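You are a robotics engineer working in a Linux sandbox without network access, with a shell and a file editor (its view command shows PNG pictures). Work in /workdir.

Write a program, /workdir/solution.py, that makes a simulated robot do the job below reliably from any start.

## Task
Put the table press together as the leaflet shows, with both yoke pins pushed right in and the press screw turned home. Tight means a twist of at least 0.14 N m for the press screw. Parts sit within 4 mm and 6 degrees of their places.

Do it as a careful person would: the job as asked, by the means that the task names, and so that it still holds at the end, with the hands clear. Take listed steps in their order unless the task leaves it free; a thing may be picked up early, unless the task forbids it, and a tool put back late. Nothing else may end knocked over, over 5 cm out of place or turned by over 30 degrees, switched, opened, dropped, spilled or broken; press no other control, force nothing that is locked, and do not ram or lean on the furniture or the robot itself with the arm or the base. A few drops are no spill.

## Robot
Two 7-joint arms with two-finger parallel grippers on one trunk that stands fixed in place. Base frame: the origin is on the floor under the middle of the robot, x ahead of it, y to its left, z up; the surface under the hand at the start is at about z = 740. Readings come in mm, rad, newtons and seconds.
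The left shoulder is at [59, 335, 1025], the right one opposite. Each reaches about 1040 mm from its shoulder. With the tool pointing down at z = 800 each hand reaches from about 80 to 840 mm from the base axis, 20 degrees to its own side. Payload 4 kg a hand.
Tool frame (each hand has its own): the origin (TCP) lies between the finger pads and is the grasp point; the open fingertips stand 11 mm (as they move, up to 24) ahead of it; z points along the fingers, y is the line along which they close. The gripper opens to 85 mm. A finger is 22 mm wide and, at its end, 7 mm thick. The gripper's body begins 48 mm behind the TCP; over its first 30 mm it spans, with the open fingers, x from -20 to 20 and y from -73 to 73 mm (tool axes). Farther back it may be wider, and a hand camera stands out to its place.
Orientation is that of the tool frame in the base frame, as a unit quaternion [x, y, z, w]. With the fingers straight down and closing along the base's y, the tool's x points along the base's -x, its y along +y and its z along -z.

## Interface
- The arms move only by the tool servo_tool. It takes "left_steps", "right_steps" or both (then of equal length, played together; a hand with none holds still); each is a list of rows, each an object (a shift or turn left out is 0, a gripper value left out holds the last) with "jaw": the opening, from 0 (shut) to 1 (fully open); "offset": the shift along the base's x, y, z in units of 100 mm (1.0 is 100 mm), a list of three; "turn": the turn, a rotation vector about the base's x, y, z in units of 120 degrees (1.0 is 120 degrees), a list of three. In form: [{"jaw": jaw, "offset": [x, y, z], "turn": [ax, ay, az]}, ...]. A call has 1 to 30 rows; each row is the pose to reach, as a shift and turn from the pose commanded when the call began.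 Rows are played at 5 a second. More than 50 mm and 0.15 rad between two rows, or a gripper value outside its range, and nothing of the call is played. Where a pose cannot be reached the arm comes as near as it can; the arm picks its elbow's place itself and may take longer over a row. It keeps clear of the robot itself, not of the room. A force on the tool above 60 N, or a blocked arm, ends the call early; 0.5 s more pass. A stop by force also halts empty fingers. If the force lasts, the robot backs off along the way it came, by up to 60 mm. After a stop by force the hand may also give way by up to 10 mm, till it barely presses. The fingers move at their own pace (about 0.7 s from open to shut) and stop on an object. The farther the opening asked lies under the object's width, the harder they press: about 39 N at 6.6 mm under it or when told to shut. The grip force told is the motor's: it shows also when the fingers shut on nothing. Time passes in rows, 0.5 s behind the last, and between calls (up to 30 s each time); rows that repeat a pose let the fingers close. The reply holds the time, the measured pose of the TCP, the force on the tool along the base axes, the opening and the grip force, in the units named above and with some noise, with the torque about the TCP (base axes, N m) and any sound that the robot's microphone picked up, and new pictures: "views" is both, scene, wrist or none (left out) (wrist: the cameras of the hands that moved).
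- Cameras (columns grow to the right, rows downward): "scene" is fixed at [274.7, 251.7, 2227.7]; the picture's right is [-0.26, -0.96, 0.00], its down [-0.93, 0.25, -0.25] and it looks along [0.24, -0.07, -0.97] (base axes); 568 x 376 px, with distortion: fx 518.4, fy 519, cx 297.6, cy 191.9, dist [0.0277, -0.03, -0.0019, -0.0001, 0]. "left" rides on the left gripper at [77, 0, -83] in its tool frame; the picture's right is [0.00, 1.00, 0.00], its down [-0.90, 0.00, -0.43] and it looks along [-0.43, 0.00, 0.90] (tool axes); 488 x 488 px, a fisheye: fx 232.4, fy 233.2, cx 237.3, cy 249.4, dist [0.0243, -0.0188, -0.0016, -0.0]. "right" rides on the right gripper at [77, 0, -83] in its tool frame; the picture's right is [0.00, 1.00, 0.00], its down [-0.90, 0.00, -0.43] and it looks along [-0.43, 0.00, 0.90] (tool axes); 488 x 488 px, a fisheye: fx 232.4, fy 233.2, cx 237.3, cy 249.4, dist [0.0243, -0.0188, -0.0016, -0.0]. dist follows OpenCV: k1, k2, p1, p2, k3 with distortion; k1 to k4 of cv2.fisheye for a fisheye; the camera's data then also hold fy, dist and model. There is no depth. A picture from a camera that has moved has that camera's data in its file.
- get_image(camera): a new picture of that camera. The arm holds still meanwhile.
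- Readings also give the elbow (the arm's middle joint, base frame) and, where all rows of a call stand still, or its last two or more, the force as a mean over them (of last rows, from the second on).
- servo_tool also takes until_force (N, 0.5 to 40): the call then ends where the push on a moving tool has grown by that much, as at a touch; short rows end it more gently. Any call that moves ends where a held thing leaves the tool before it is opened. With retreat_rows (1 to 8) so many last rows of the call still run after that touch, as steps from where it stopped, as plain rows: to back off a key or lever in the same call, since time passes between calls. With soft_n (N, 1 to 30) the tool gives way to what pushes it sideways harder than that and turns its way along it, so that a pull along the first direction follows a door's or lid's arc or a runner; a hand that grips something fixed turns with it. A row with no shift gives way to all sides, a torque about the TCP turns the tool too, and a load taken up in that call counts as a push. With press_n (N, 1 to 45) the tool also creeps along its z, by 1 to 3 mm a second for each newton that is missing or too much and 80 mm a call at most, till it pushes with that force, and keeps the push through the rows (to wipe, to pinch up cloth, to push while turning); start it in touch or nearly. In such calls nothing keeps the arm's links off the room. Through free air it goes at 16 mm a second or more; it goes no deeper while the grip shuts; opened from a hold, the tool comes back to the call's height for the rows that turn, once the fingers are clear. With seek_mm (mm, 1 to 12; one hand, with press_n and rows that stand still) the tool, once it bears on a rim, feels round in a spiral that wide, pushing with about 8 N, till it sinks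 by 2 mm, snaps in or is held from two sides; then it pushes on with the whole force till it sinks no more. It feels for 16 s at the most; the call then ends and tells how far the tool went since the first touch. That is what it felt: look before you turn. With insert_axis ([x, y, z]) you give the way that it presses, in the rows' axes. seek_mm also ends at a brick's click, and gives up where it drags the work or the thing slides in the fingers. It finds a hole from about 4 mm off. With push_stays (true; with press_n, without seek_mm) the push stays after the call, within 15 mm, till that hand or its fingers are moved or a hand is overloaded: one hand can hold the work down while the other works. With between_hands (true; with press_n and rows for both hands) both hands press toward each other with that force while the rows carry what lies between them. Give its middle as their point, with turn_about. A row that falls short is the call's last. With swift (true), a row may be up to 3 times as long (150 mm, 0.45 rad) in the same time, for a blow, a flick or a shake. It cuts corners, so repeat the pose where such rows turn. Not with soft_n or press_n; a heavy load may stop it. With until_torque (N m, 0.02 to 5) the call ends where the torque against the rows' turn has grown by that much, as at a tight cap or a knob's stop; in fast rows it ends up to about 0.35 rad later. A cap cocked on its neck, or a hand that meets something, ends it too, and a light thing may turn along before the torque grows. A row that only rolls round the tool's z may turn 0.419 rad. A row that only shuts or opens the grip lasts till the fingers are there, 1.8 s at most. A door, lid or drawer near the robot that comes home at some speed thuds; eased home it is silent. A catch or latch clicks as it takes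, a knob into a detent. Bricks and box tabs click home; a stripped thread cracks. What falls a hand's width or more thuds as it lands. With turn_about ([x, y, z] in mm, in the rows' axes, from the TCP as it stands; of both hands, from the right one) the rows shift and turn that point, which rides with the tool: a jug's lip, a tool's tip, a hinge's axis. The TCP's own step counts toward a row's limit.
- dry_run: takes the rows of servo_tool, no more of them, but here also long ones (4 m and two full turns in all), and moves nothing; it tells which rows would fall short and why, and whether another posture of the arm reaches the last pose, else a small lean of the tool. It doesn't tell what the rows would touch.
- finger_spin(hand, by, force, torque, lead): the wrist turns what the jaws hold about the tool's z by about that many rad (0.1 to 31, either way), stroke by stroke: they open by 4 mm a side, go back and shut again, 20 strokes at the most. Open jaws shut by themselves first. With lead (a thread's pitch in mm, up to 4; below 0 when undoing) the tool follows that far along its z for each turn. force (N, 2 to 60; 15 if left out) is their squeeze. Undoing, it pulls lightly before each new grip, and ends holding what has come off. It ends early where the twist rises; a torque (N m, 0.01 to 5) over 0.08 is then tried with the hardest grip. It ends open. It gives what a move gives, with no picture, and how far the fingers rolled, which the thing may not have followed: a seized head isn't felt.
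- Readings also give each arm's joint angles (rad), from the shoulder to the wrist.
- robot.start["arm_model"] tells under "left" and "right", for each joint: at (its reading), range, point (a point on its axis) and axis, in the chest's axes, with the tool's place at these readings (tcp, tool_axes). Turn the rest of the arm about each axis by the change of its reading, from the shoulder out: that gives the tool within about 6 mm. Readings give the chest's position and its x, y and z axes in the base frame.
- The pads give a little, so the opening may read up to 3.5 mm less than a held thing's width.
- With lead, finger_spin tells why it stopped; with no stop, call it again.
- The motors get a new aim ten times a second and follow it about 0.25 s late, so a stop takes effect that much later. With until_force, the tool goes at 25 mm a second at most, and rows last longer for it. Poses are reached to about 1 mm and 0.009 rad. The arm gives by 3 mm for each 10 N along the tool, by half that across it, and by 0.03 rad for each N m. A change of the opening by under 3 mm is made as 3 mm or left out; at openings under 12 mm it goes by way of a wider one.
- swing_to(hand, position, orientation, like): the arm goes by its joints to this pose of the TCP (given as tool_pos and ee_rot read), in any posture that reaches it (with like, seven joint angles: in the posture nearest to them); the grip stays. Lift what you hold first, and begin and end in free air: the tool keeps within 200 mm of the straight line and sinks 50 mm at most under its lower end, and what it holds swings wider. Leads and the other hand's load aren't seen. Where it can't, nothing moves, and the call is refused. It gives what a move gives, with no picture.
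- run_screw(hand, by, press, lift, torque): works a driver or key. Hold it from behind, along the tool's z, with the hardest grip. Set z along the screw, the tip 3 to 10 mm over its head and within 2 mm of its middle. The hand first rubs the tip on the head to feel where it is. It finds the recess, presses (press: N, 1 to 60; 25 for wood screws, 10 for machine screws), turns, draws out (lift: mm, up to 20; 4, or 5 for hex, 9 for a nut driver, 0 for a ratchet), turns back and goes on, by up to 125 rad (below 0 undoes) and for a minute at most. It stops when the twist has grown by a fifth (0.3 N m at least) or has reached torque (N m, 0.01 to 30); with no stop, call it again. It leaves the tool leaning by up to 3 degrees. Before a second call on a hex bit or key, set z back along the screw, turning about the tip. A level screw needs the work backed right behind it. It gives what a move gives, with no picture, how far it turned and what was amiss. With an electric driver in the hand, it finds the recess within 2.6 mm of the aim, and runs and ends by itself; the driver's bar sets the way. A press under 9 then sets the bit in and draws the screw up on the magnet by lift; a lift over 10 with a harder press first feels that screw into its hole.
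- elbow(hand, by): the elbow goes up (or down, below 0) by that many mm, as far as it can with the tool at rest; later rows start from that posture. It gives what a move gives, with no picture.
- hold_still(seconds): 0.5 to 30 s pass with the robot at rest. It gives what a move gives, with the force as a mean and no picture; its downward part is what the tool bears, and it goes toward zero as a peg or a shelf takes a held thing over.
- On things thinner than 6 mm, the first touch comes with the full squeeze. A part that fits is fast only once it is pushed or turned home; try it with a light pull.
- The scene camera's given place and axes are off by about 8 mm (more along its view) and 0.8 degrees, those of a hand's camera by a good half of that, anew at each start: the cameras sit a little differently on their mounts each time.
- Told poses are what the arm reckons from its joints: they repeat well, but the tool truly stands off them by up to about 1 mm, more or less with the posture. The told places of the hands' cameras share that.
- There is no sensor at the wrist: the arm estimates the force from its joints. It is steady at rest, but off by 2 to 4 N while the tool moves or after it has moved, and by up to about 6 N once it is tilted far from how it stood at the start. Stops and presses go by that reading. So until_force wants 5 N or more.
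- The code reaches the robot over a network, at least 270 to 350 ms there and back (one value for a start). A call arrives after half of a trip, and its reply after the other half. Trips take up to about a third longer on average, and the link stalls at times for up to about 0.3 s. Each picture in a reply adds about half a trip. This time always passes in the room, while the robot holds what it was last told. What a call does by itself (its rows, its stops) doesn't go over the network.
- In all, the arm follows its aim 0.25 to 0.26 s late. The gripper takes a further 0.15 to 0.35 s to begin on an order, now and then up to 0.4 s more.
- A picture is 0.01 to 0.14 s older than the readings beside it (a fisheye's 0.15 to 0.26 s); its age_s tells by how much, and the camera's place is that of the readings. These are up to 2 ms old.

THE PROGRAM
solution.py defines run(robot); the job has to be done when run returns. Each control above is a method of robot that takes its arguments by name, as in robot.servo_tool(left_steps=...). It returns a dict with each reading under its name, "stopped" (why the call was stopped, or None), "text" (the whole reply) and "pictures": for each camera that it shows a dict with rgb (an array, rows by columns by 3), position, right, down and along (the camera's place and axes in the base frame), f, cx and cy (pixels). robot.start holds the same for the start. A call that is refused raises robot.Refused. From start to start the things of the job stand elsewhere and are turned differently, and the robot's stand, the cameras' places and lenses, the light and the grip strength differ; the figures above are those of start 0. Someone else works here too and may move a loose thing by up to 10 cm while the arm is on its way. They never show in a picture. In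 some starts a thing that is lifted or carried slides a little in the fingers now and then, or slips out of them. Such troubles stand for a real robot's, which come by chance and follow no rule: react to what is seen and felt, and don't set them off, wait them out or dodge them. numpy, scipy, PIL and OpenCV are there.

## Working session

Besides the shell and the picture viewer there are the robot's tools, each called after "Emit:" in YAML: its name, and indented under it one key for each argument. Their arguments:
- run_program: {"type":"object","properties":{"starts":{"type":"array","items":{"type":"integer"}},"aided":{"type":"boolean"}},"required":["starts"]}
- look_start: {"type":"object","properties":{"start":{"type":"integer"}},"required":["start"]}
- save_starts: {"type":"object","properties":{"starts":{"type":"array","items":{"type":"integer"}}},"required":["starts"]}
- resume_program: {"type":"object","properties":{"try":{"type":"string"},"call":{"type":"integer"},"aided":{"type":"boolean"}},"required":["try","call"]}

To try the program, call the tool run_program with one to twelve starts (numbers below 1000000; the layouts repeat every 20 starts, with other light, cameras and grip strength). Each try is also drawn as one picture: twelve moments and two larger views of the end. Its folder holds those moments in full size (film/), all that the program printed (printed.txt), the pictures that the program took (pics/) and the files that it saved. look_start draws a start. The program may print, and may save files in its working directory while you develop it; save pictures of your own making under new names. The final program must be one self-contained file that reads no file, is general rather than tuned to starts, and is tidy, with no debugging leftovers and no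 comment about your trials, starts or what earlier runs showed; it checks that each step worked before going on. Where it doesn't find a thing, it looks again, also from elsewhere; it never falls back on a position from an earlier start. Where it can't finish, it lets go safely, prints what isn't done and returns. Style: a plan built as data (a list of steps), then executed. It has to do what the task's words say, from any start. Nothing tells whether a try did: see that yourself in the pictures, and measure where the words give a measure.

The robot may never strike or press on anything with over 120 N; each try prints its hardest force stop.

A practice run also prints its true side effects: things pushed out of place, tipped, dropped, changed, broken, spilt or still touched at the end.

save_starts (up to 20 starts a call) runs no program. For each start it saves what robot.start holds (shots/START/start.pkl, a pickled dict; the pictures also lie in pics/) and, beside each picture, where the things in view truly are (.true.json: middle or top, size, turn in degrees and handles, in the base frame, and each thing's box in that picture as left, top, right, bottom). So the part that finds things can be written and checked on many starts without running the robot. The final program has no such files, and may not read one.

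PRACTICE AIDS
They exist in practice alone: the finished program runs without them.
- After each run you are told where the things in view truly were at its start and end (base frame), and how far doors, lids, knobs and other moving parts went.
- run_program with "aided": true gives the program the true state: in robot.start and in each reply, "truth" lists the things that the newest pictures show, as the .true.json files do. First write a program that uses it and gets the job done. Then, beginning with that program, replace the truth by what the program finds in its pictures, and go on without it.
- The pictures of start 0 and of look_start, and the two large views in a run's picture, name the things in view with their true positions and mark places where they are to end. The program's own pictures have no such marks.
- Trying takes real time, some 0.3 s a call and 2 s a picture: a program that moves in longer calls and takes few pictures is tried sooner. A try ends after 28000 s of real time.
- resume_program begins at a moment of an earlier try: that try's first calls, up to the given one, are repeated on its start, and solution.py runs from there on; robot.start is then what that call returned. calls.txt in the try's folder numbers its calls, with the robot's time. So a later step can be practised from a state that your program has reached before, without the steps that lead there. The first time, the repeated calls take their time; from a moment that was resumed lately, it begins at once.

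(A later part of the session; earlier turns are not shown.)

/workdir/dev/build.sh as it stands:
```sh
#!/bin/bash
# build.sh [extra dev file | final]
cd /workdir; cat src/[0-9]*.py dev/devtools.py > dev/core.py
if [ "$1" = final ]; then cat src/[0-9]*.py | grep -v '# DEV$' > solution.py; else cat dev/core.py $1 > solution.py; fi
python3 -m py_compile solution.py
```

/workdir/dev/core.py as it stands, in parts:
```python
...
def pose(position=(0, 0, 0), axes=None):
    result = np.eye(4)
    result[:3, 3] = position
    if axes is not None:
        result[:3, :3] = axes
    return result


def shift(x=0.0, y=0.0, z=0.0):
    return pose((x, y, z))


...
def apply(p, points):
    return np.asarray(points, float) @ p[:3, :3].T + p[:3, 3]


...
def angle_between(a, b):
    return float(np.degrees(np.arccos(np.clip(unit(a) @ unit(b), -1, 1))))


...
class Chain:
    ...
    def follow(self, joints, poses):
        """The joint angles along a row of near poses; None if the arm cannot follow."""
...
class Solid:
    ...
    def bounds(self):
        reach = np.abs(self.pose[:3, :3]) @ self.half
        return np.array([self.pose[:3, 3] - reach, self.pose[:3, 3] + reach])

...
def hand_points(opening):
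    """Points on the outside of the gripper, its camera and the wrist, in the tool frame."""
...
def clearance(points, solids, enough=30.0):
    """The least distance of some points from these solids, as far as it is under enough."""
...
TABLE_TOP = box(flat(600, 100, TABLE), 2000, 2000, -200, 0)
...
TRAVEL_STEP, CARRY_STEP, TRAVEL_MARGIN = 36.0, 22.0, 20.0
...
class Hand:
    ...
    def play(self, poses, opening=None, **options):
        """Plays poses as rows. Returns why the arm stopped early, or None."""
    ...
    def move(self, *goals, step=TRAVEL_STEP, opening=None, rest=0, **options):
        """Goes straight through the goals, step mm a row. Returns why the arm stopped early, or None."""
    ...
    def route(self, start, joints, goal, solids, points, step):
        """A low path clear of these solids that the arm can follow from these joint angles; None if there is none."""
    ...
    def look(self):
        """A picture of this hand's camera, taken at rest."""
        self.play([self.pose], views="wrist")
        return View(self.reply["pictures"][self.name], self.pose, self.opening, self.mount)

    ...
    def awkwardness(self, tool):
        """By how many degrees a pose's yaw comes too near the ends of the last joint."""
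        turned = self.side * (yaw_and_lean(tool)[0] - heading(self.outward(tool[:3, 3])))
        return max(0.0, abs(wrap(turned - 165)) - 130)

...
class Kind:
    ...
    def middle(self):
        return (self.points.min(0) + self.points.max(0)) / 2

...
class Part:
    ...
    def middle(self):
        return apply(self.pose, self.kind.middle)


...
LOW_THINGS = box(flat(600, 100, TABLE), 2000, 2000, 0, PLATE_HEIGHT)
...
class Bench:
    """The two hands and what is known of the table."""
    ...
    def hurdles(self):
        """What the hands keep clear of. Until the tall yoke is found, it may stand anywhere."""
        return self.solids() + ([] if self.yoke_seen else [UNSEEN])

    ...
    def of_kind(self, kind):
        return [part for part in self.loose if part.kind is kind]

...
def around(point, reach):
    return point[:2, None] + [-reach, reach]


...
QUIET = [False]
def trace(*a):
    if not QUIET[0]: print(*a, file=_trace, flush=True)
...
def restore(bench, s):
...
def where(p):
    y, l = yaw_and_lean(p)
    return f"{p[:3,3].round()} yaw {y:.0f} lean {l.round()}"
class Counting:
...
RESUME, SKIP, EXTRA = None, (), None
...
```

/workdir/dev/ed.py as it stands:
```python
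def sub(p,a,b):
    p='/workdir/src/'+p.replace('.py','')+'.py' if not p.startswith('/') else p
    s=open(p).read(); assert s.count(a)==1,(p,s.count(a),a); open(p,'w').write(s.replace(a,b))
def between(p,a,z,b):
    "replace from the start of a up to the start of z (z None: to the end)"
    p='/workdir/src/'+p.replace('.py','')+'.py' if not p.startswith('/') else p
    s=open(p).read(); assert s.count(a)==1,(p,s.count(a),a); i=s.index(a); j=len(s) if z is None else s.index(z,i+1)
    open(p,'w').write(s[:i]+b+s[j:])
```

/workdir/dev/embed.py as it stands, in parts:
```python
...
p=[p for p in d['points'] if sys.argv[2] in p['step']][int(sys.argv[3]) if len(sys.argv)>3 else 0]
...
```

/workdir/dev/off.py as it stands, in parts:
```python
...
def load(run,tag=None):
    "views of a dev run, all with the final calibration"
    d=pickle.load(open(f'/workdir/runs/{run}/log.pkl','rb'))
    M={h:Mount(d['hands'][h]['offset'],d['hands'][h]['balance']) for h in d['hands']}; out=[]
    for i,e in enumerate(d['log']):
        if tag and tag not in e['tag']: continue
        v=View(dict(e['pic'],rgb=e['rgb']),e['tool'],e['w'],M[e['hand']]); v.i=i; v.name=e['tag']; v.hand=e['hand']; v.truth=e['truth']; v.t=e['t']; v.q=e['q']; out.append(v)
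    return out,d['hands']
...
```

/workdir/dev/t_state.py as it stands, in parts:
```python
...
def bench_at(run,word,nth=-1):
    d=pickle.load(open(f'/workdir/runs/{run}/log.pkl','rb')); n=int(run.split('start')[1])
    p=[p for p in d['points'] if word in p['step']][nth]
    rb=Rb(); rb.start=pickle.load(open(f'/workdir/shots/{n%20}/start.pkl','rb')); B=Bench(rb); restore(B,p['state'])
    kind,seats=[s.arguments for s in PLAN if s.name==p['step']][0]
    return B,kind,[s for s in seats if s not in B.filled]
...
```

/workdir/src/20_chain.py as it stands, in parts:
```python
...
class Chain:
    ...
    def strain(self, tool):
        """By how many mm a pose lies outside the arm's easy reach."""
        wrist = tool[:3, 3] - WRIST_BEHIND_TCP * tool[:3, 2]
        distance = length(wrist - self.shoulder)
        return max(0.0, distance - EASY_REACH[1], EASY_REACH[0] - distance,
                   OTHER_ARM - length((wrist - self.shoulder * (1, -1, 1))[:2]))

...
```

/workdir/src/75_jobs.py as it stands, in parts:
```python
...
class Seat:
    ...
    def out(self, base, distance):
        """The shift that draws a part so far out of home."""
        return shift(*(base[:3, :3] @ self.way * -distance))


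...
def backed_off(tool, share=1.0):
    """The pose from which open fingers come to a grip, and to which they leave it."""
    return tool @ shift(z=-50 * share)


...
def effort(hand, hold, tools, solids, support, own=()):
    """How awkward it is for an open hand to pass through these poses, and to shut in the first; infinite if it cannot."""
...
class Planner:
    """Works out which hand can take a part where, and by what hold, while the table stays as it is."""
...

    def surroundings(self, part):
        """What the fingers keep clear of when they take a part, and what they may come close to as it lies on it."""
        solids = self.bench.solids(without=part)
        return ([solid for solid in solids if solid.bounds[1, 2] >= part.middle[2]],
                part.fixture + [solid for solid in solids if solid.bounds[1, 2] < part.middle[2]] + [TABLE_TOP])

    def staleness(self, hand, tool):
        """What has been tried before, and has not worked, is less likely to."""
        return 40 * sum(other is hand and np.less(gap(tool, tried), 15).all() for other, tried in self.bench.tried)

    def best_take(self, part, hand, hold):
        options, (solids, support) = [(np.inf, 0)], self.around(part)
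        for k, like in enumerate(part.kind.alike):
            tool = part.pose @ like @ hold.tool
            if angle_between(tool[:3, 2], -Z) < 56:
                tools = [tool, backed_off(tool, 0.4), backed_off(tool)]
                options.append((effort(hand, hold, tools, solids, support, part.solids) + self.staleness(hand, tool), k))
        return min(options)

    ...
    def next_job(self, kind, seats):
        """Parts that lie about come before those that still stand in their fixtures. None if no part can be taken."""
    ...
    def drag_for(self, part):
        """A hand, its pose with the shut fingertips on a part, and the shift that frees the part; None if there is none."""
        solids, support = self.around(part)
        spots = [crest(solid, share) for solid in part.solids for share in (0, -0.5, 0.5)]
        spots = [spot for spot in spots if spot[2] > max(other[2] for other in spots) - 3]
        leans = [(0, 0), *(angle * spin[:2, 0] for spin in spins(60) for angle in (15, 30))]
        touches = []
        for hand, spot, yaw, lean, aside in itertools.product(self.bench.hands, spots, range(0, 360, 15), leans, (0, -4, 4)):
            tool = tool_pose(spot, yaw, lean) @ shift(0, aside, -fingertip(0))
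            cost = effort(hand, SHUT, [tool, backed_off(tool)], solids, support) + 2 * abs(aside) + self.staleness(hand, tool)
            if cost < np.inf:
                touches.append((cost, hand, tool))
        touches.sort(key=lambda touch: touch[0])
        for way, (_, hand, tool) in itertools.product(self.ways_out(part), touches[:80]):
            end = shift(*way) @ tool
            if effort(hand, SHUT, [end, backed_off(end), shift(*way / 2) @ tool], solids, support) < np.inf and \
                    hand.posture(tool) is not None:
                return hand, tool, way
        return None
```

```bash
cd /workdir; grep -n -A60 "STEP stand stave 12" runs/025_start106/trace.txt | head -110 | cut -c1-240
```

```text
133:STEP stand stave 12 in a slot 598 call 258
134-JOB stave right cost 29 0 w 11.0 take [424.  -5. 844.] yaw -82 lean [ 0. -0.] put [435. 187. 883.] yaw 122 lean [-0.  0.]
135-  pre #39 0.64 25 [ 0.8 -0.7  0. ] [ 0.   0.  -0.9]
136-  at [-0.12 -0.03 -0.5 ] [-1.7 -1.9  2.5]
137-  hover [ 0.4 -2.2  2.1] 29.8 10.8 [ 0.92  0.89 -0.07  0.63  0.05  1.62 -1.98]
138-  held #40 0.22 7 [-0.9  0.2 -0.1] [ 0.1  0.4 -0.1]
139-  base #40 0.98 122 [-1.5 -0.1  0.1] [ 0.1 -0.  -0.1]
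140-  peck [0. 0.] -2.8
141-  peck [-0.7  -1.21] -2.7
142-  peck [ 0.7  -1.21] -2.8
143-  peck [1.4 0. ] -2.6
144-  peck [0.7  1.21] -2.9
145-  peck [-0.7   1.21] -2.7
146-  peck [-1.4  0. ] -2.7
147-  hover [ 0.2 -0.9  1.4] 30.1 10.8 [ 0.93  0.89 -0.06  0.62  0.05  1.63 -1.99]
148-  held #41 0.37 17 [-2.1  0.4  0. ] [ 0.3  2.3 -0.1]
149-  base #41 0.99 122 [-1.4 -0.2 -0.1] [ 0. -0. -0.]
150-  peck [0. 0.] 1.4
151-  peck [-0.7  -1.21] 1.4
152-  peck [ 0.7  -1.21] 1.5
153-  peck [1.4 0. ] 1.4
154-  peck [0.7  1.21] 1.4
155-  peck [-0.7   1.21] 1.5
156-  peck [-1.4  0. ] 1.6
157-  peck [-2.1  -1.21] 1.6
158-  peck [ 0.   -2.42] 1.8
159-  peck [ 2.1  -1.21] 1.6
160-  peck [2.1  1.21] 1.8
161-  peck [0.   2.42] -0.9
162-  peck [-2.1   1.21] 1.6
163-  peck [-1.4  -2.42] 1.6
164-  peck [ 1.4  -2.42] 1.8
165-  peck [2.8 0. ] 1.8
166-  peck [1.4  2.42] -2.4
167-  peck [-1.4   2.42] -8.9
168-  peck [-2.8  0. ] -2.2 then 2.2/21.6 [ 0.5 -0.5  0.7] [-0.34  2.56 19.4 ]
169-  hover [ 0.  -1.9 -0.3] 29.7 10.8 [ 0.95  0.89  0.03  0.59 -0.02  1.66 -1.95]
170-  held #42 0.34 15 [-1.4  0.3  0.1] [ 0.2  6.8 -0.1]
171-  base #42 1.00 126 [-1.3 -0.2 -0.2] [ 0.  -0.  -0.1]
172-  peck [0. 0.] 8.5 then 12.7/21.6 [-0.2 -0.8  0.2] [ 0.79 -0.68  8.9 ]
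173-  peck [-0.7  -1.21] 8.2 then 12.8/21.6 [-1.8 -1.6  0.7] [ 0.88 -0.08  8.8 ]
174-  peck [ 0.7  -1.21] 7.1 then 12.9/21.6 [ 0.1 -0.7  0.4] [ 0.9  -0.25  8.7 ]
175-TROUBLE stand stave 12 in a slot the right arm cannot follow to [435. 187. 904.]
176:STEP stand stave 12 in a slot 834 call 372
177-   SOUND heard: thud, thud, thud, thud
178-   SHORT right 78 14 fell short [ 480. -520. 1150.] yaw -60 lean [ 0. -0.] [-0.77  0.33 -0.63  1.37  0.18  1.46  2.  ]
179-   SWING right 1122 [ 474. -468. 1093.] yaw -74 lean [2. 1.] to [ 480. -520. 1150.] yaw -60 lean [ 0. -0.]
180-     rack 0.1 0.21 0.06 0.16 0.24 [524. 267.]
181-     rack 0.09 0.18 0.07 0.00 [622. 796.]
182-     rack 0.15 0.22 0.19 0.20 [423. 157.]
183-     stray stave 0.34/24 [717. 774. 810.] 0.28/20 [655. 712. 907.] 0.28/21 [655. 712. 906.]
184-     stray stave 0.08/13 [667. 751. 921.] 0.07/16 [661. 753. 919.] 0.06/11 [686. 746. 925.]
185-     stray stave 0.15/40 [693. 801. 930.] 0.13/35 [704. 793. 939.] 0.12/34 [704. 793. 939.]
186-     stray stave 0.43/9 [ 718. -314.  835.] 0.20/14 [ 633. -253.  906.] 0.19/10 [ 628. -260.  908.]
187-     stray stave 0.09/12 [ 667. -320.  926.] 0.09/12 [ 668. -321.  921.] 0.07/11 [ 670. -322.  918.]
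188-     stray stave 0.09/18 [ 690. -340.  932.] 0.08/16 [ 689. -340.  937.] 0.08/16 [ 689. -340.  937.]
189-     rack 0.16 0.20 0.20 0.28 [588. 281.]
190-     stray stave 0.44/24 [346. 611. 912.] 0.35/22 [362. 753. 819.] 0.34/28 [346. 678. 871.]
191-     stray stave 0.00/0 [346. 611. 912.] 0.00/0 [395. 641. 747.] 0.00/0 [378. 664. 754.]
192-     stray stave 0.10/21 [424. 801. 889.] 0.06/12 [369. 759. 933.] 0.07/13 [368. 759. 933.]
193-     stray stave 0.19/43 [407. 766. 910.] 0.19/39 [408. 764. 911.] 0.18/42 [408. 765. 909.]
194-   SWING left 1122 [353. 675. 999.] yaw -24 lean [0. 0.] to [ 480.  520. 1150.] yaw 60 lean [0. 0.]
195-     rack 0.29 0.19 0.28 0.30 [ 354. -241.]
196-  found stave [ 362. -304.  846.] [0. 0. 1.]
197-JOB stave right cost 25 0 w 11.0 take [ 362. -304.  844.] yaw -173 lean [-0. -0.] put [435. 187. 883.] yaw -58 lean [ 0. -0.]
198-  pre #89 0.00 0 [0. 0. 0.] [0. 0. 0.]
199-     stray stave 0.08/9 [ 509. -301.  912.] 0.07/8 [ 511. -299.  910.] 0.05/10 [ 504. -299.  911.]
200-TROUBLE stand stave 12 in a slot the stave is not where it was
201:STEP stand stave 12 in a slot 1238 call 489
202-     rack 0.1 0.12 0.01 0.20 0.19 [528. 269.]
203-     rack 0.03 0.06 0.08 0.00 [626. 793.]
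204-     stray stave 0.23/22 [698. 771. 827.] 0.24/17 [719. 772. 829.] 0.20/16 [703. 754. 850.]
205-     stray stave 0.14/35 [758. 803. 919.] 0.11/34 [734. 809. 910.] 0.11/36 [734. 809. 910.]
206-     rack 0.33 0.38 0.27 0.38 [541. 275.]
207-     stray stave 0.74/44 [ 702. -317.  905.] 0.33/20 [ 647. -259.  906.] 0.30/18 [ 457. -314.  906.]
208-     stray stave 0.01/2 [ 645. -222.  890.] 0.01/2 [ 645. -222.  890.] 0.01/1 [ 630. -221.  855.]
209-     stray stave 0.00/1 [ 649. -261.  905.] 0.00/0 [ 592. -232.  884.] 0.00/0 [ 589. -232.  886.]
210-     stray stave 0.05/8 [ 461. -313.  905.] 0.00/0 [ 457. -314.  906.] 0.00/0 [ 477. -268.  885.]
211-     rack 0.19 0.24 0.18 0.28 [589. 281.]
212-     stray stave 0.46/33 [354. 700. 854.] 0.32/21 [362. 728. 837.] 0.27/22 [342. 692. 849.]
213-     stray stave 0.23/53 [414. 794. 885.] 0.22/51 [412. 793. 886.] 0.23/51 [414. 790. 891.]
214-     stray stave 0.13/23 [381. 768. 896.] 0.12/21 [388. 766. 895.] 0.11/18 [380. 763. 895.]
215-     stray stave 0.25/40 [ 756. -305.  896.] 0.21/43 [ 761. -313.  881.] 0.19/43 [ 767. -317.  874.]
216-     stray stave 0.15/38 [ 823. -342.  889.] 0.15/39 [ 825. -345.  893.] 0.14/38 [ 826. -341.  887.]
217-TROUBLE stand stave 12 in a slot no stave is to be seen
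218:STEP stand stave 12 in a slot 1607 call 592
219-     rack 0.09 0.11 0.03 0.23 0.24 [525. 269.]
220-     rack 0.02 0.03 0.03 0.00 [626. 793.]
221-     rack 0.14 0.19 0.15 0.16 [423. 157.]
222-     stray stave 0.41/24 [693. 757. 840.] 0.29/18 [714. 765. 830.] 0.27/20 [728. 774. 830.]
223-     stray stave 0.16/40 [740. 805. 920.] 0.15/39 [742. 805. 919.] 0.11/29 [741. 805. 919.]
224-     rack 0.28 0.41 0.28 0.39 [541. 277.]
225-     stray stave 0.32/23 [ 463. -314.  904.] 0.45/5 [ 640. -254.  909.] 0.42/5 [ 649. -261.  904.]
226-     stray stave 0.05/9 [ 462. -311.  903.] 0.03/7 [ 463. -314.  904.] 0.00/0 [ 478. -267.  886.]
227-     stray stave 0.05/15 [ 696. -340.  933.] 0.06/15 [ 694. -342.  933.] 0.04/13 [ 683. -340.  932.]
228-     rack 0.18 0.11 0.23 0.23 0.14 [582. 234.]
229-     stray stave 0.27/29 [555. 777. 851.] 0.28/23 [361. 691. 867.] 0.26/20 [553. 782. 858.]
230-     stray stave 0.11/36 [653. 789. 891.] 0.11/36 [651. 788. 893.] 0.10/34 [647. 785. 897.]
231-   SWING left 1122 [556. 767. 979.] yaw -33 lean [3. 2.] to [360. 699. 995.] yaw 95 lean [-0.  0.]
232-     stray stave 0.16/37 [420. 777. 913.] 0.15/38 [420. 776. 914.] 0.14/40 [424. 781. 901.]
233-     stray stave 0.07/11 [407. 783. 930.] 0.05/8 [374. 760. 936.] 0.03/8 [370. 768. 820.]
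234-     stray stave 0.23/45 [ 768. -317.  871.] 0.23/38 [ 763. -308.  888.] 0.24/33 [ 759. -303.  898.]
235-     stray stave 0.13/38 [ 834. -333.  897.] 0.12/35 [ 826. -343.  893.] 0.12/38 [ 832. -346.  885.]
236-TROUBLE stand stave 12 in a slot no stave is to be seen
237:STEP stand stave 12 in a slot 1992 call 696
238-   SWING right 1125 [ 752. -310.  999.] yaw 76 lean [8. 0.] to [ 480. -520. 1150.] yaw -60 lean [ 0. -0.]
239-     rack 0.12 0.07 0.07 0.33 0.28 [521. 269.]
240-     rack 0.11 0.18 0.23 0.19 [424. 155.]
241-     stray stave 0.19/18 [690. 761. 846.] 0.20/16 [648. 707. 903.] 0.15/17 [686. 742. 867.]
242-     rack 0.35 0.36 0.30 0.38 [541. 276.]
```

View /workdir/runs/025_start106/film.png

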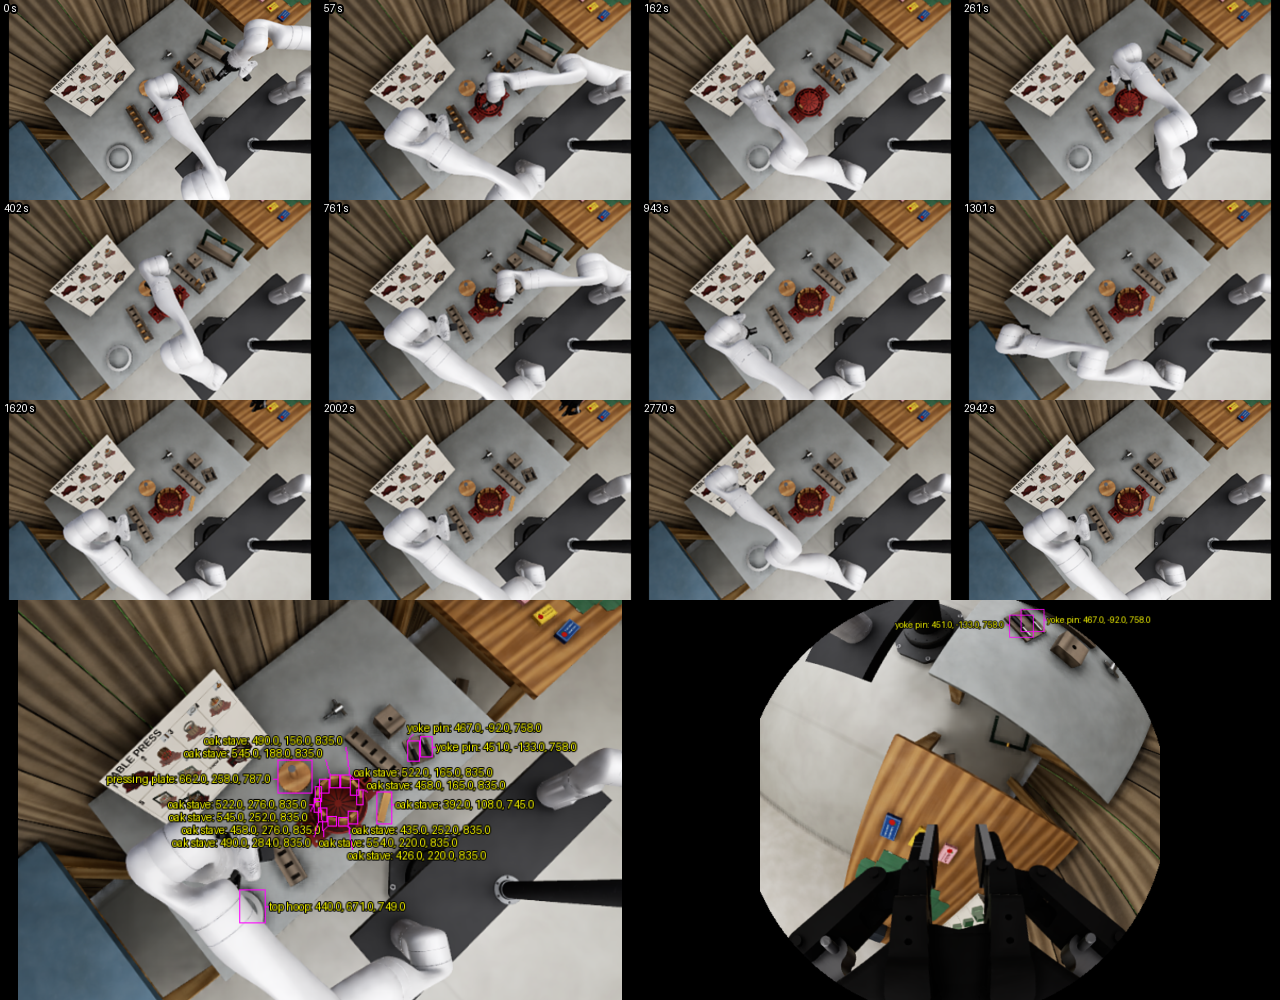

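```bash
cd /workdir; cat dev/topdown.py; cat dev/t_state.py; diff <(sed -n '/^def effort/,/^class Planner/p' bak/src_023/75_jobs.py) <(sed -n '/^def effort/,/^class Planner/p' src/75_jobs.py)
```

```text
import sys; sys.path.insert(0,'/workdir/dev')
from t_state import *
def top(B,centre,R=130,k=2.0,extra=(),pts=()):
    "top view, x up, y left"
    n=int(2*R*k); im=np.full((n,n,3),235,np.uint8)
    def px(P): P=np.atleast_2d(P); return np.column_stack([(centre[1]-P[:,1]+R)*k,(centre[0]-P[:,0]+R)*k]).astype(np.int32)
    def poly(s,col,fill):
        h=cv2.convexHull(px(s.points()))
        (cv2.fillConvexPoly(im,h,col) if fill else cv2.polylines(im,[h],True,col,1))
    for s in sorted(B.solids(),key=lambda s:s.bounds[1,2]):
        z=s.bounds[1,2]-TABLE; g=int(max(60,220-z*1.2)); poly(s,(g,g,min(255,g+30)),True); poly(s,(0,0,0),False)
    for p in B.loose:
        for s in p.solids: poly(s,(200,0,0),False)
    for s in extra: poly(s,(0,150,0),False)
    for P in pts:
        for q in px(P): cv2.circle(im,tuple(int(a) for a in q),1,(0,120,255),-1)
    return im
CASES=["023_start76:the nut","023_start81:the nut","023_start76:pin 2","023_start93:pin 2","023_start81:pin 2","022_start64:pin 2"]
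if __name__=='__main__':
    QUIET[0]=True; ims=[]
    for a in sys.argv[1:] or CASES:
        a=a.split(':'); B,kind,seats=bench_at(a[0],a[1],*map(int,a[2:]))
        for part in B.of_kind(kind):
            im=top(B,part.middle); cv2.putText(im,f"{a[0]} {kind.name} {part.middle.round()}",(5,15),0,.5,(0,0,0)); ims.append(im)
    save('/workdir/v/top.png',mont(ims,3))
"t_state.py run:word[:nth] ... : the planner on a saved state (the last one of the step by default)"
import sys; sys.path.insert(0,'/workdir/dev')
from off import *
class Rb: pass
def bench_at(run,word,nth=-1):
    d=pickle.load(open(f'/workdir/runs/{run}/log.pkl','rb')); n=int(run.split('start')[1])
    p=[p for p in d['points'] if word in p['step']][nth]
    rb=Rb(); rb.start=pickle.load(open(f'/workdir/shots/{n%20}/start.pkl','rb')); B=Bench(rb); restore(B,p['state'])
    kind,seats=[s.arguments for s in PLAN if s.name==p['step']][0]
    return B,kind,[s for s in seats if s not in B.filled]
def say(j,seats):
    return f"{'direct' if j.seat in seats else 'detour'} {j.hand.name[0]} c{j.cost:.0f} h{j.hold.cost:.0f} w{j.hold.width:.0f} {where(j.grip)} -> {where(j.home@j.hold.tool)}" if j else 'NONE'
if __name__=='__main__':
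  QUIET[0]=True
  for a in sys.argv[1:]:
    a=a.split(':'); B,kind,seats=bench_at(a[0],a[1],*map(int,a[2:]))
    for part in B.of_kind(kind):
        P=Planner(B); t=time.time(); j=P.job_for([part],seats)
        n=[sum(P.take(part,h,o)[0]<np.inf for o in hs) for h in B.hands for hs in (kind.holds,kind.rough_holds)]
        print(a[0],kind.name,(part.middle-B.base[:3,3]*(1,1,0)).round(),'base',B.base[:2,3].round(),'axis',part.pose[:3,2],'takes',n,f'{time.time()-t:.0f}s',say(j,seats),flush=True)
1,2c1,2
< def effort(hand, hold, tools, solids, support):
<     """How awkward it is for an open hand to pass through these poses; infinite if it cannot."""
---
> def effort(hand, hold, tools, solids, support, own=()):
>     """How awkward it is for an open hand to pass through these poses, and to shut in the first; infinite if it cannot."""
5,6d4
<     if clearance(apply(tools[0], hand_points(round(hold.width))), support, 2.0) < 0.5:
<         return np.inf
11c9
<         room = clearance(apply(tool, points), solids, room)
---
>         room = clearance(apply(tool, points), [*own, *solids], room)
13a12,13
>     if clearance(apply(tools[0], hand_points(round(hold.width))), support + solids, 2.0) < 0.5:
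>         return np.inf
```

```bash
cd /workdir; sed -n '360,382p' runs/025_start106/calls.txt | cut -c1-260; cat runs/025_start106/printed.txt | head; ls runs/025_start106 runs/025_start106/film; grep -n "STEP stand stave 11" -A10 runs/025_start106/trace.txt | cut -c1-200; head -30 runs/025_start106/trace.txt | cut -c1-200
```

```text
360 808.1 s servo_tool
361 811.6 s servo_tool
362 813.5 s servo_tool
363 815.4 s servo_tool
364 816.4 s servo_tool
365 819.9 s servo_tool
366 822.1 s servo_tool
367 823.7 s servo_tool
368 824.7 s servo_tool
369 826.4 s servo_tool
370 828.2 s servo_tool
371 830.1 s servo_tool
372 833.6 s servo_tool
373 840.3 s servo_tool
374 842.5 s servo_tool
375 844.4 s swing_to
376 846.1 s servo_tool
377 848.6 s servo_tool
378 849.7 s servo_tool
379 853.0 s servo_tool
380 854.0 s servo_tool
381 857.9 s servo_tool
382 858.9 s servo_tool
stand stave 12 in a slot: the right arm cannot follow to [435. 187. 904.]
stand stave 12 in a slot: the stave is not where it was
stand stave 12 in a slot: no stave is to be seen
stand stave 12 in a slot: no stave is to be seen
stand stave 12 in a slot: no stave is to be seen
stand stave 12 in a slot: no stave is to be seen
stand stave 12 in a slot: no stave is to be seen
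not done: stand stave 12 in a slot; put the hoop over the staves; put the pressing plate inside; stand the yoke in its sockets; push pin 1 right in; push pin 2 right in; look closely at the press screw; put the press screw into the nut; turn the press screw home
runs/025_start106:
calls.txt
film
film.png
log.pkl
pics
printed.txt
solution.py
trace.txt

runs/025_start106/film:
00_0s.png
01_57s.png
02_162s.png
03_261s.png
04_402s.png
05_761s.png
06_943s.png
07_1301s.png
08_1620s.png
09_2002s.png
10_2770s.png
11_2942s.png
122:STEP stand stave 11 in a slot 548 call 233
123-JOB stave left cost 26 0 w 11.0 take [413. 462. 844.] yaw 81 lean [0. 0.] put [521. 276. 883.] yaw 150 lean [-0.  0.]
124-  pre #37 0.65 30 [2.  1.1 0. ] [ 0.   0.  -1.1]
125-  at [0.95 0.2  0.6 ] [ 2.4  0.8 -0.8]
126-  hover [ 0.5  2.  -0.4] 30.1 10.8 [-0.28  0.48 -0.61  1.5   0.28  1.25  0.15]
127-  held #38 0.50 10 [0.6 0.2 0. ] [ 0.1 -0.5 -0.1]
128-  base #38 0.98 159 [ 0.3 -0.3  0.1] [ 0.1 -0.1  0. ]
129-  peck [0. 0.] 1.0
130-  peck [-0.7  -1.21] -2.2
131-  peck [ 0.7  -1.21] 4.0 then 21.2/21.6 [ 0.8 -0.3  0.8] [1.11 0.35 0.41]
132-  press -0.3 [-1.5  1.8  9. ]
STEP find the base 0 call 0
STEP look over the table 59 call 21
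     rack 0.28 0.46 0.32 0.35 0.44 0.38 0.58 [531.   8.]
  found stave [635.  21. 846.] [0. 0. 1.]
  found stave [595.  16. 846.] [0. 0. 1.]
  found stave [550.  14. 846.] [0. 0. 1.]
  found stave [512.   4. 846.] [0. 0. 1.]
  found stave [467.  -2. 846.] [0. 0. 1.]
  found stave [424.  -5. 846.] [0. 0. 1.]
  found yoke [ 535. -253.  922.] [-0. -0.  1.]
  found pressing plate [661. 258. 740.] [0. 0. 1.]
     pin 0.49 0.56 [471. -93.] -21
     pin 0.47 0.51 [ 460. -134.] -18
     pin 0.46 0.24 [ 602. -339.] -174
     pin 0.4 0.41 [752.  17.] -79
  found pin [471. -93. 758.] [ 0.93 -0.36  0.  ]
  found pin [ 460. -134.  758.] [ 0.95 -0.3   0.  ]
     block 0.40 [603. -99.] 0.31 [ 638. -211.] 0.36 [508.   6.] 0.24 [ 437. -279.] 0.45 [592.  12.] 0.35 [462. -98.]
  found block [603. -99. 740.] [0. 0. 1.]
     screw 0.38/0.48 [752.  56. 753.] 0.26/0.37 [569. 173. 745.]U 0.25/0.38 [461. -90. 742.]U
  found press screw [752.  56. 753.] [-0.03 -1.   -0.  ]
     rack 0.59 0.73 0.50 0.55 0.47 0.47 0.67 [516. 445.]
  found stave [620. 428. 846.] [0. 0. 1.]
  found stave [578. 435. 846.] [0. 0. 1.]
  found stave [537. 442. 846.] [0. 0. 1.]
  found stave [495. 448. 846.] [0. 0. 1.]
  found stave [454. 455. 846.] [0. 0. 1.]
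  found stave [413. 462. 846.] [0. 0. 1.]
  found hoop [440. 670. 759.] [0. 0. 1.]
  found pressing plate [662. 258. 740.] [0. 0. 1.]
```

```bash
cd /workdir; cat dev/embed.py; cat src/20_chain.py; cat > /tmp/e.py <<'EOF'
import sys; sys.path.insert(0,'dev')
from ed import *
between('75_jobs','def effort(','class Planner','''def effort(hand, hold, tools, solids, neighbours):
    """How awkward it is for an open hand to pass through these poses; infinite if it cannot.

    It keeps clear of the solids all the way. In the first pose, open or shut, it may come close to the neighbours.
    """
    if any(hand.chain.strain(tool) > 0 for tool in tools):
        return np.inf
    points, room = hand_points(round(hold.opening)), 10.0
    for tool in tools:
        room = clearance(apply(tool, points), solids, room)
        if room < 2.5:
            return np.inf
    if clearance(apply(tools[0], points), neighbours, 2.0) < 0.7 or \\
            clearance(apply(tools[0], hand_points(round(hold.width))), neighbours, 2.0) < 0.5:
        return np.inf
    lean = angle_between(tools[0][:3, 2], -Z)
    return hand.awkwardness(tools[0]) + 0.3 * lean + 0.004 * lean ** 2 + 60 / (room - 1.5)


''')
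between('75_jobs','    def surroundings(','    def staleness(','''    def surroundings(self, part):
        """What stands as high as a part or higher, and all that is around it."""
        solids = self.bench.solids(without=part)
        return [solid for solid in solids if solid.bounds[1, 2] >= part.middle[2]], solids + part.fixture + [TABLE_TOP]

''')
sub('75_jobs','options, (solids, support) = [(np.inf, 0)], self.around(part)','options, (tall, neighbours) = [(np.inf, 0)], self.around(part)')
sub('75_jobs','effort(hand, hold, tools, solids, support, part.solids)','effort(hand, hold, tools, part.solids + tall, neighbours)')
sub('75_jobs','        solids, support = self.around(part)\n','        around = self.around(part)\n')
sub('75_jobs','[tool, backed_off(tool)], solids, support)','[tool, backed_off(tool)], *around)')
sub('75_jobs','shift(*way / 2) @ tool], solids, support)','shift(*way / 2) @ tool], *around)')
EOF
python3 /tmp/e.py; sed -i 's/        around = self.around(part)/        beside = self.around(part)/; s/\], \*around)/], *beside)/' src/75_jobs.py; dev/build.sh
cat > dev/t_reg.py <<'EOF'
"t_reg.py NNN : the planner on the first saved state of every step of a batch"
import sys,glob; sys.path.insert(0,'/workdir/dev')
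from t_state import *
QUIET[0]=True
for r in sorted(glob.glob(f'/workdir/runs/{sys.argv[1]}_*')):
    run=r.split('/')[-1]; steps=[p['step'] for p in pickle.load(open(r+'/log.pkl','rb'))['points']]; out=[]
    for w in sys.argv[2:] or ('stave 12','the hoop','plate','the yoke','pin 1','pin 2','the nut'):
        if any(w in s for s in steps):
            B,kind,seats=bench_at(run,w,0)
            if not B.of_kind(kind): out.append(w+':?'); continue
            j=Planner(B).next_job(kind,seats); out.append(f"{w}:"+(f"{'' if j.seat in seats else 'D'}{j.hand.name[0]}{j.cost:.0f}" if j else 'NONE'))
    print(run,*out,flush=True)
EOF
export OMP_NUM_THREADS=1; (time python3 dev/t_reg.py 025) & python3 dev/t_reg.py 022; wait
```

```text
"embed.py run step-name [nth] : prints RESUME literal; the call number goes to stderr"
import sys,pickle,base64,zlib
d=pickle.load(open(f'/workdir/runs/{sys.argv[1]}/log.pkl','rb'))
p=[p for p in d['points'] if sys.argv[2] in p['step']][int(sys.argv[3]) if len(sys.argv)>3 else 0]
print(p['step'],'call',p['call'],file=sys.stderr)
print('RESUME = pickle.loads(__import__("zlib").decompress(__import__("base64").b64decode("%s")))'%base64.b64encode(zlib.compress(pickle.dumps(p))).decode())


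# ---------------------------------------------------------------- the arms

WRIST_BEHIND_TCP = 309.5
EASY_REACH = (300.0, 712.0)
OTHER_ARM = 230.0               # how far the wrist keeps from the other shoulder


class Chain:
    """One arm's kinematics, to foresee which moves it can make."""

    def __init__(self, start, name):
        model = start["arm_model"][name]
        chest = pose(start["chest position"], np.array(start["chest axes"]).T)
        self.zero = np.array(model["at"])
        self.low, self.high = np.array(model["range"]).T
        self.points = apply(chest, model["point"])
        self.axes = unit(np.array(model["axis"]) @ chest[:3, :3].T)
        self.tool = chest @ frame(model["tcp"], model["tool_axes"][0], model["tool_axes"][2])
        self.shoulder = np.array([*self.points[0][:2], self.points[1][2]])

    def forward(self, joints):
        """The tool's pose, and each joint's point and axis."""
        axes, origin = np.eye(3), np.zeros(3)
        points, directions = np.empty((7, 3)), np.empty((7, 3))
        for i in range(7):
            points[i] = axes @ self.points[i] + origin
            directions[i] = axes @ self.axes[i]
            axes = axes @ rotation(self.axes[i] * (joints[i] - self.zero[i]))
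            origin = points[i] - axes @ self.points[i]
        return pose(origin, axes) @ self.tool, points, directions

    def follow(self, joints, poses):
        """The joint angles along a row of near poses; None if the arm cannot follow."""
        joints, track = np.array(joints, float), []
        for goal in poses:
            for _ in range(8):
                tool, points, axes = self.forward(joints)
                error = np.r_[(goal[:3, 3] - tool[:3, 3]) / 300, rotvec(goal[:3, :3] @ tool[:3, :3].T)]
                if length(error) < 0.004:
                    break
                jacobian = np.vstack([np.cross(axes, tool[:3, 3] - points).T / 300, axes.T])
                joints = joints + jacobian.T @ np.linalg.solve(jacobian @ jacobian.T + 1e-3 * np.eye(6), error)
            else:
                return None
            track.append(joints)
        return np.array(track)

    def room(self, joints):
        """How far, in rad, the joints stay from their ends."""
        return float(np.minimum(joints - self.low, self.high - joints).min())

    def strain(self, tool):
        """By how many mm a pose lies outside the arm's easy reach."""
        wrist = tool[:3, 3] - WRIST_BEHIND_TCP * tool[:3, 2]
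        distance = length(wrist - self.shoulder)
        return max(0.0, distance - EASY_REACH[1], EASY_REACH[0] - distance,
                   OTHER_ARM - length((wrist - self.shoulder * (1, -1, 1))[:2]))

    def swivel(self, joints):
        """The elbow's angle from straight up, about the line from shoulder to wrist."""
        points = self.forward(joints)[1]
        line = unit(points[5] - self.shoulder)
        up = unit(Z - line * line[2])
        elbow = points[3] - self.shoulder
        return float(np.degrees(np.arctan2(np.cross(up, elbow) @ line, up @ elbow)))
025_start100 stave 12:r28 the hoop:l28
025_start101 stave 12:r28 the hoop:l26
022_start64 stave 12:r26 the hoop:l27 plate:l27 the yoke:r39 pin 1:l57 pin 2:l90
025_start102 stave 12:r26 the hoop:l23 plate:l26 the yoke:r24 pin 1:l58 pin 2:l63 the nut:r27
025_start103 stave 12:r48 the hoop:l28
025_start104 stave 12:r28 the hoop:l27
025_start105 stave 12:r27 the hoop:l28
025_start106 stave 12:r29
022_start65 stave 12:r27 the hoop:l28 plate:l27 the yoke:r24 pin 1:l52 pin 2:l53 the nut:r26
025_start107 stave 12:r44 the hoop:l29
025_start108 stave 12:r28 the hoop:l26
025_start109 stave 12:r26 the hoop:l25
025_start110 stave 12:r28 the hoop:l25
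022_start66 stave 12:r28 the hoop:l28 plate:l27 the yoke:r39 pin 1:r51 pin 2:l98 the nut:l160
025_start111 stave 12:l29 the hoop:l25 plate:l27 the yoke:r29 pin 1:r51 pin 2:l76 the nut:r128
022_start67 stave 12:r44 the hoop:l29 plate:l40 the yoke:r47 pin 1:r51 pin 2:l98 the nut:l128
022_start68 stave 12:r29 the hoop:l25 plate:l27 the yoke:r25 pin 1:r61 pin 2:r66 the nut:r128
022_start69 stave 12:r26 the hoop:l25 plate:l27 the yoke:r22 pin 1:r48 pin 2:l51 the nut:r122
022_start70 stave 12:r28 the hoop:l26 plate:l27 the yoke:r22 pin 1:l56 pin 2:l57 the nut:l142
022_start71 stave 12:?
022_start72 stave 12:r30 the hoop:l27 plate:l29 the yoke:r30 pin 1:l59 pin 2:l88 the nut:Dr262
022_start73 stave 12:r27 the hoop:l25 plate:l24 the yoke:r21 pin 1:r49 pin 2:l88 the nut:r118
022_start74 stave 12:r28 the hoop:l28 plate:l29 the yoke:r30 pin 1:r84 pin 2:l82
022_start75 stave 12:r28 the hoop:l29 plate:l29 the yoke:r30 pin 1:l65 pin 2:l60 the nut:r142
real	0m34.185s
user	0m30.974s
sys	0m1.135s
```

```bash
cd /workdir; python3 dev/embed.py 025_start106 "stave 12" 1 > /tmp/r.py; cat >> /tmp/r.py <<'EOF'
def run(robot):
    B = Bench(Counting(robot)); restore(B, RESUME["state"]); h = B.right
    trace(robot.start["text"][:1500])
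    def show(w):
        trace(w, where(h.pose), h.force, h.joints, h.reply["right_elbow"], h.opening, "|", h.reply["text"][:300].replace("\n", " "))
        robot.get_image(camera="scene")
    show("start")
    goal = pose((435, 187, 904), h.pose[:3, :3])
    try: h.move(goal, step=3, rest=2, until_force=40)
    except Failed as e: trace(e)
    trace(h.reply["text"][:1500]); show("pressed"); h.look()
    path = h.route(h.pose, h.joints, h.rest, B.hurdles() + [LOW_THINGS], h.points(), TRAVEL_STEP)
    tr = h.chain.follow(h.joints, path)
    for p, q in zip(path, tr): trace("  plan", where(p), q)
    h.play(path[:30]); trace(h.reply["text"][:1500]); show("parked")
EOF
dev/build.sh /tmp/r.py
```

```text
stand stave 12 in a slot call 372
```

Emit:
resume_program:
  try: "025_start106"
  call: 371

```text
start 106: the program ran to its end; ended at 843 s after 6 calls; force stops 0; side effects: yoke block tipped; yoke block on the floor; press yoke on the floor; picture: runs/026_start106/film.png
truly, at the start (base frame, mm): oak stave middle [413.0, 464.0, 796.0], turned -100.0 degrees; oak stave middle [455.0, 457.0, 796.0], turned -100.0 degrees; oak stave middle [496.0, 450.0, 796.0], turned -100.0 degrees; oak stave middle [538.0, 442.0, 796.0], turned -100.0 degrees; oak stave middle [579.0, 435.0, 796.0], turned -100.0 degrees; oak stave middle [620.0, 427.0, 796.0], turned -100.0 degrees; oak stave middle [423.0, 3.0, 796.0], turned -87.0 degrees; oak stave middle [465.0, 5.0, 796.0], turned -87.0 degrees; oak stave middle [507.0, 7.0, 796.0], turned -87.0 degrees; oak stave middle [549.0, 9.0, 796.0], turned -87.0 degrees; oak stave middle [591.0, 11.0, 796.0], turned -87.0 degrees; oak stave middle [633.0, 14.0, 796.0], turned -87.0 degrees; yoke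 pin middle [467.0, -92.0, 758.0], turned -110.0 degrees; yoke pin middle [451.0, -133.0, 758.0], turned -110.0 degrees; top hoop middle [440.0, 671.0, 749.0], turned 130.0 degrees; pressing plate middle [662.0, 258.0, 787.0], turned 76.0 degrees
truly, at the end (base frame, mm): oak stave middle [522.0, 276.0, 835.0], turned -30.0 degrees; oak stave middle [435.0, 252.0, 835.0], turned -120.0 degrees; oak stave middle [522.0, 165.0, 835.0], turned 30.0 degrees; oak stave middle [458.0, 165.0, 835.0], turned -30.0 degrees; oak stave middle [545.0, 188.0, 835.0], turned 60.0 degrees; oak stave middle [458.0, 276.0, 835.0], turned 30.0 degrees; oak stave middle [352.0, 83.0, 745.0], turned 133.0 degrees; oak stave middle [490.0, 156.0, 835.0], turned 0.0 degrees; oak stave middle [545.0, 252.0, 835.0], turned -59.0 degrees; oak stave middle [554.0, 220.0, 835.0], turned 90.0 degrees; oak stave middle [426.0, 220.0, 835.0], turned -91.0 degrees; oak stave middle [490.0, 284.0, 835.0], turned 0.0 degrees; yoke pin middle [467.0, -92.0, 758.0], turned -110.0 degrees; yoke pin middle [451.0, -133.0, 758.0], turned -110.0 degrees; top hoop middle [440.0, 671.0, 749.0], turned 130.0 degrees; pressing plate middle [662.0, 258.0, 787.0], turned 76.0 degrees
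```

```bash
cd /workdir; cat runs/026_start106/trace.txt | cut -c1-260; ls runs/026_start106/pics | tail
```

```text
t: 830.1
left_tool_pos: [480.1, 519.9, 1150.5]
left_ee_rot: [-0.499, 0.866, 0.002, 0.001]
left_ft_force: [2.4, 1.3, -0.3]
left_moment: [-0.21, 0.19, -0.1]
left_grip_width: 0.0
left_grasp_force: 23.7
left_joint angles: [-0.935, 0.513, -1.005, 1.054, 0.442, 1.773, 2.185]
left_elbow: [172.9, 498.0, 1394.1]
right_tool_pos: [434.8, 187.5, 934.8]
right_ee_rot: [0.872, -0.489, -0.001, 0.0]
right_ft_force: [0.4, -0.3, 1.4]
right_moment: [0.08, -0.01, 0.08]
right_grip_width: 0.0
right_grasp_force: 24.3
right_joint angles: [0.958, 0.894, 0.049, 0.819, -0.04, 1.433, -1.943]
right_elbow: [252.9, -65.2, 1288.0]
right joints allow a turn about the tool's z of: [1.222, -5.411]
chest position: [0.1, -0.0, 1025.0]
chest axes: [[1.0, 0.0, 0.0], [0.0, 1.0, 0.0], [0.0, 0.0, 1.0]]
start [435. 188. 935.] yaw 121 lean [-0.  0.] [ 0.4 -0.3  1.4] [ 0.96  0.89  0.05  0.82 -0.04  1.43 -1.94] [252.9, -65.2, 1288.0] 0.0 | t: 830.1 left_tool_pos: [480.1, 519.9, 1150.5] left_ee_rot: [-0.499, 0.866, 0.002, 0.001] left_ft_force: [2.4, 1.3, -0.3] le
the right arm cannot follow to [435. 187. 904.]
t: 834.1
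left_tool_pos: [479.3, 519.5, 1150.7]
left_ee_rot: [-0.499, 0.866, 0.002, 0.001]
left_ft_force: [2.4, 1.3, -0.4]
left_mean force: [2.38, 1.29, -0.3]
left_moment: [-0.22, 0.21, -0.09]
left_grip_width: 0.0
left_grasp_force: 24.3
left_joint angles: [-0.935, 0.513, -1.005, 1.054, 0.442, 1.773, 2.185]
left_elbow: [172.9, 498.0, 1394.1]
right_tool_pos: [438.2, 192.1, 931.5]
right_ee_rot: [0.872, -0.489, 0.006, -0.016]
right_ft_force: [0.4, 1.1, 34.2]
right_mean force: [0.47, 1.21, 34.25]
right_moment: [-0.16, -0.23, 0.03]
right_grip_width: 0.0
right_grasp_force: 20.3
right_joint angles: [0.965, 0.881, 0.054, 0.853, -0.035, 1.375, -1.946]
right_elbow: [249.0, -66.1, 1292.0]
right joints allow a turn about the tool's z of: [1.222, -5.411]
chest position: [-0.3, -0.2, 1025.0]
chest axes: [[1.0, 0.0, 0.0005], [0.0, 1.0, 0.0002], [-0.0005, -0.0002, 1.0]]
pressed [438. 192. 932.] yaw 121 lean [1. 1.] [ 0.4  1.1 34.2] [ 0.96  0.88  0.05  0.85 -0.04  1.38 -1.95] [249.0, -66.1, 1292.0] 0.0 | t: 834.1 left_tool_pos: [479.3, 519.5, 1150.7] left_ee_rot: [-0.499, 0.866, 0.002, 0.001] left_ft_force: [2.4, 1.3, -0.4] le
  plan [438. 192. 932.] yaw 121 lean [1. 1.] [ 0.96  0.88  0.05  0.85 -0.04  1.38 -1.95]
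  plan [440. 164. 932.] yaw 129 lean [1. 1.] [ 0.93  0.82  0.03  0.99 -0.01  1.31 -1.8 ]
  plan [442. 135. 932.] yaw 136 lean [1. 1.] [ 0.88  0.76 -0.    1.09  0.01  1.25 -1.66]
  plan [443. 107. 932.] yaw 143 lean [1. 1.] [ 0.83  0.71 -0.04  1.19  0.03  1.21 -1.52]
  plan [445.  78. 932.] yaw 150 lean [1. 1.] [ 0.78  0.67 -0.07  1.28  0.05  1.17 -1.37]
  plan [447.  50. 932.] yaw 157 lean [1. 1.] [ 0.72  0.63 -0.1   1.36  0.07  1.13 -1.22]
  plan [448.  21. 932.] yaw 164 lean [1. 1.] [ 0.65  0.59 -0.13  1.43  0.08  1.1  -1.07]
  plan [450.  -7. 932.] yaw 171 lean [1. 1.] [ 0.59  0.56 -0.16  1.49  0.1   1.08 -0.92]
  plan [452. -36. 932.] yaw 179 lean [1. 1.] [ 0.52  0.52 -0.2   1.55  0.11  1.05 -0.77]
  plan [453. -64. 932.] yaw -174 lean [1. 1.] [ 0.44  0.5  -0.23  1.61  0.13  1.03 -0.6 ]
  plan [455. -93. 932.] yaw -167 lean [1. 1.] [ 0.36  0.47 -0.26  1.65  0.14  1.01 -0.44]
  plan [ 457. -121.  932.] yaw -160 lean [1. 1.] [ 0.28  0.45 -0.29  1.69  0.14  1.   -0.27]
  plan [ 458. -150.  932.] yaw -153 lean [1. 1.] [ 0.2   0.43 -0.32  1.73  0.15  0.99 -0.09]
  plan [ 460. -178.  939.] yaw -146 lean [1. 1.] [ 0.11  0.41 -0.35  1.74  0.16  1.    0.09]
  plan [ 462. -207.  968.] yaw -139 lean [1. 1.] [ 0.01  0.36 -0.38  1.71  0.14  1.08  0.29]
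  plan [ 463. -235.  968.] yaw -131 lean [1. 1.] [-0.07  0.35 -0.4   1.73  0.15  1.08  0.48]
  plan [ 465. -264.  968.] yaw -124 lean [1. 0.] [-0.15  0.35 -0.41  1.74  0.15  1.08  0.66]
  plan [ 467. -292.  968.] yaw -117 lean [0. 0.] [-0.24  0.34 -0.43  1.74  0.15  1.08  0.85]
  plan [ 468. -321.  977.] yaw -110 lean [0. 0.] [-0.32  0.34 -0.45  1.72  0.15  1.11  1.05]
  plan [ 470. -349. 1006.] yaw -103 lean [0. 0.] [-0.4   0.32 -0.47  1.65  0.15  1.2   1.25]
  plan [ 472. -378. 1035.] yaw -96 lean [0. 0.] [-0.48  0.31 -0.48  1.57  0.14  1.3   1.45]
  plan [ 473. -406. 1064.] yaw -89 lean [0. 0.] [-0.55  0.31 -0.49  1.48  0.14  1.39  1.64]
  plan [ 475. -435. 1092.] yaw -81 lean [0. 0.] [-0.6   0.32 -0.5   1.37  0.15  1.49  1.83]
  plan [ 477. -463. 1121.] yaw -74 lean [0. 0.] [-0.65  0.34 -0.51  1.25  0.16  1.59  2.01]
  plan [ 478. -492. 1150.] yaw -67 lean [0. 0.] [-0.69  0.37 -0.53  1.11  0.18  1.7   2.19]
  plan [ 480. -520. 1150.] yaw -60 lean [ 0. -0.] [-0.74  0.41 -0.54  1.07  0.21  1.72  2.36]
  plan [ 480. -520. 1150.] yaw -60 lean [ 0. -0.] [-0.74  0.41 -0.54  1.07  0.21  1.72  2.36]
   SOUND heard: thud, thud, thud, thud
t: 841.9
left_tool_pos: [479.8, 519.6, 1150.4]
left_ee_rot: [-0.499, 0.866, 0.002, 0.001]
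left_ft_force: [1.6, 0.8, -0.3]
left_moment: [-0.13, 0.13, 0.02]
left_grip_width: 0.0
left_grasp_force: 24.4
left_joint angles: [-0.935, 0.513, -1.005, 1.054, 0.442, 1.773, 2.185]
left_elbow: [172.9, 498.0, 1394.1]
right_tool_pos: [473.0, -468.6, 1093.9]
right_ee_rot: [0.601, 0.799, 0.016, 0.01]
right_ft_force: [0.9, 0.1, 2.2]
right_moment: [0.06, 0.08, 0.05]
right_grip_width: 0.0
right_grasp_force: 24.1
right_joint angles: [-0.773, 0.335, -0.627, 1.367, 0.176, 1.471, 2.014]
right_elbow: [152.0, -429.0, 1423.0]
right joints allow a turn about the tool's z of: [5.411, -1.745]
chest position: [0.1, -0.0, 1025.0]
chest axes: [[1.0, -0.0001, 0.0], [0.0001, 1.0, 0.0], [0.0, 0.0, 1.0]]
heard: thud, thud, thud, thud
parked [ 473. -469. 1094.] yaw -74 lean [2. 1.] [0.9 0.1 2.2] [-0.77  0.34 -0.63  1.37  0.18  1.47  2.01] [152.0, -429.0, 1423.0] 0.0 | t: 841.9 left_tool_pos: [479.8, 519.6, 1150.4] left_ee_rot: [-0.499, 0.866, 0.002, 0.001] left_ft_force: [1.6, 0.8, -0.3] le
422_scene.json
422_scene.png
424_scene.json
424_scene.png
425_right.json
425_right.png
427_scene.json
427_scene.png
```

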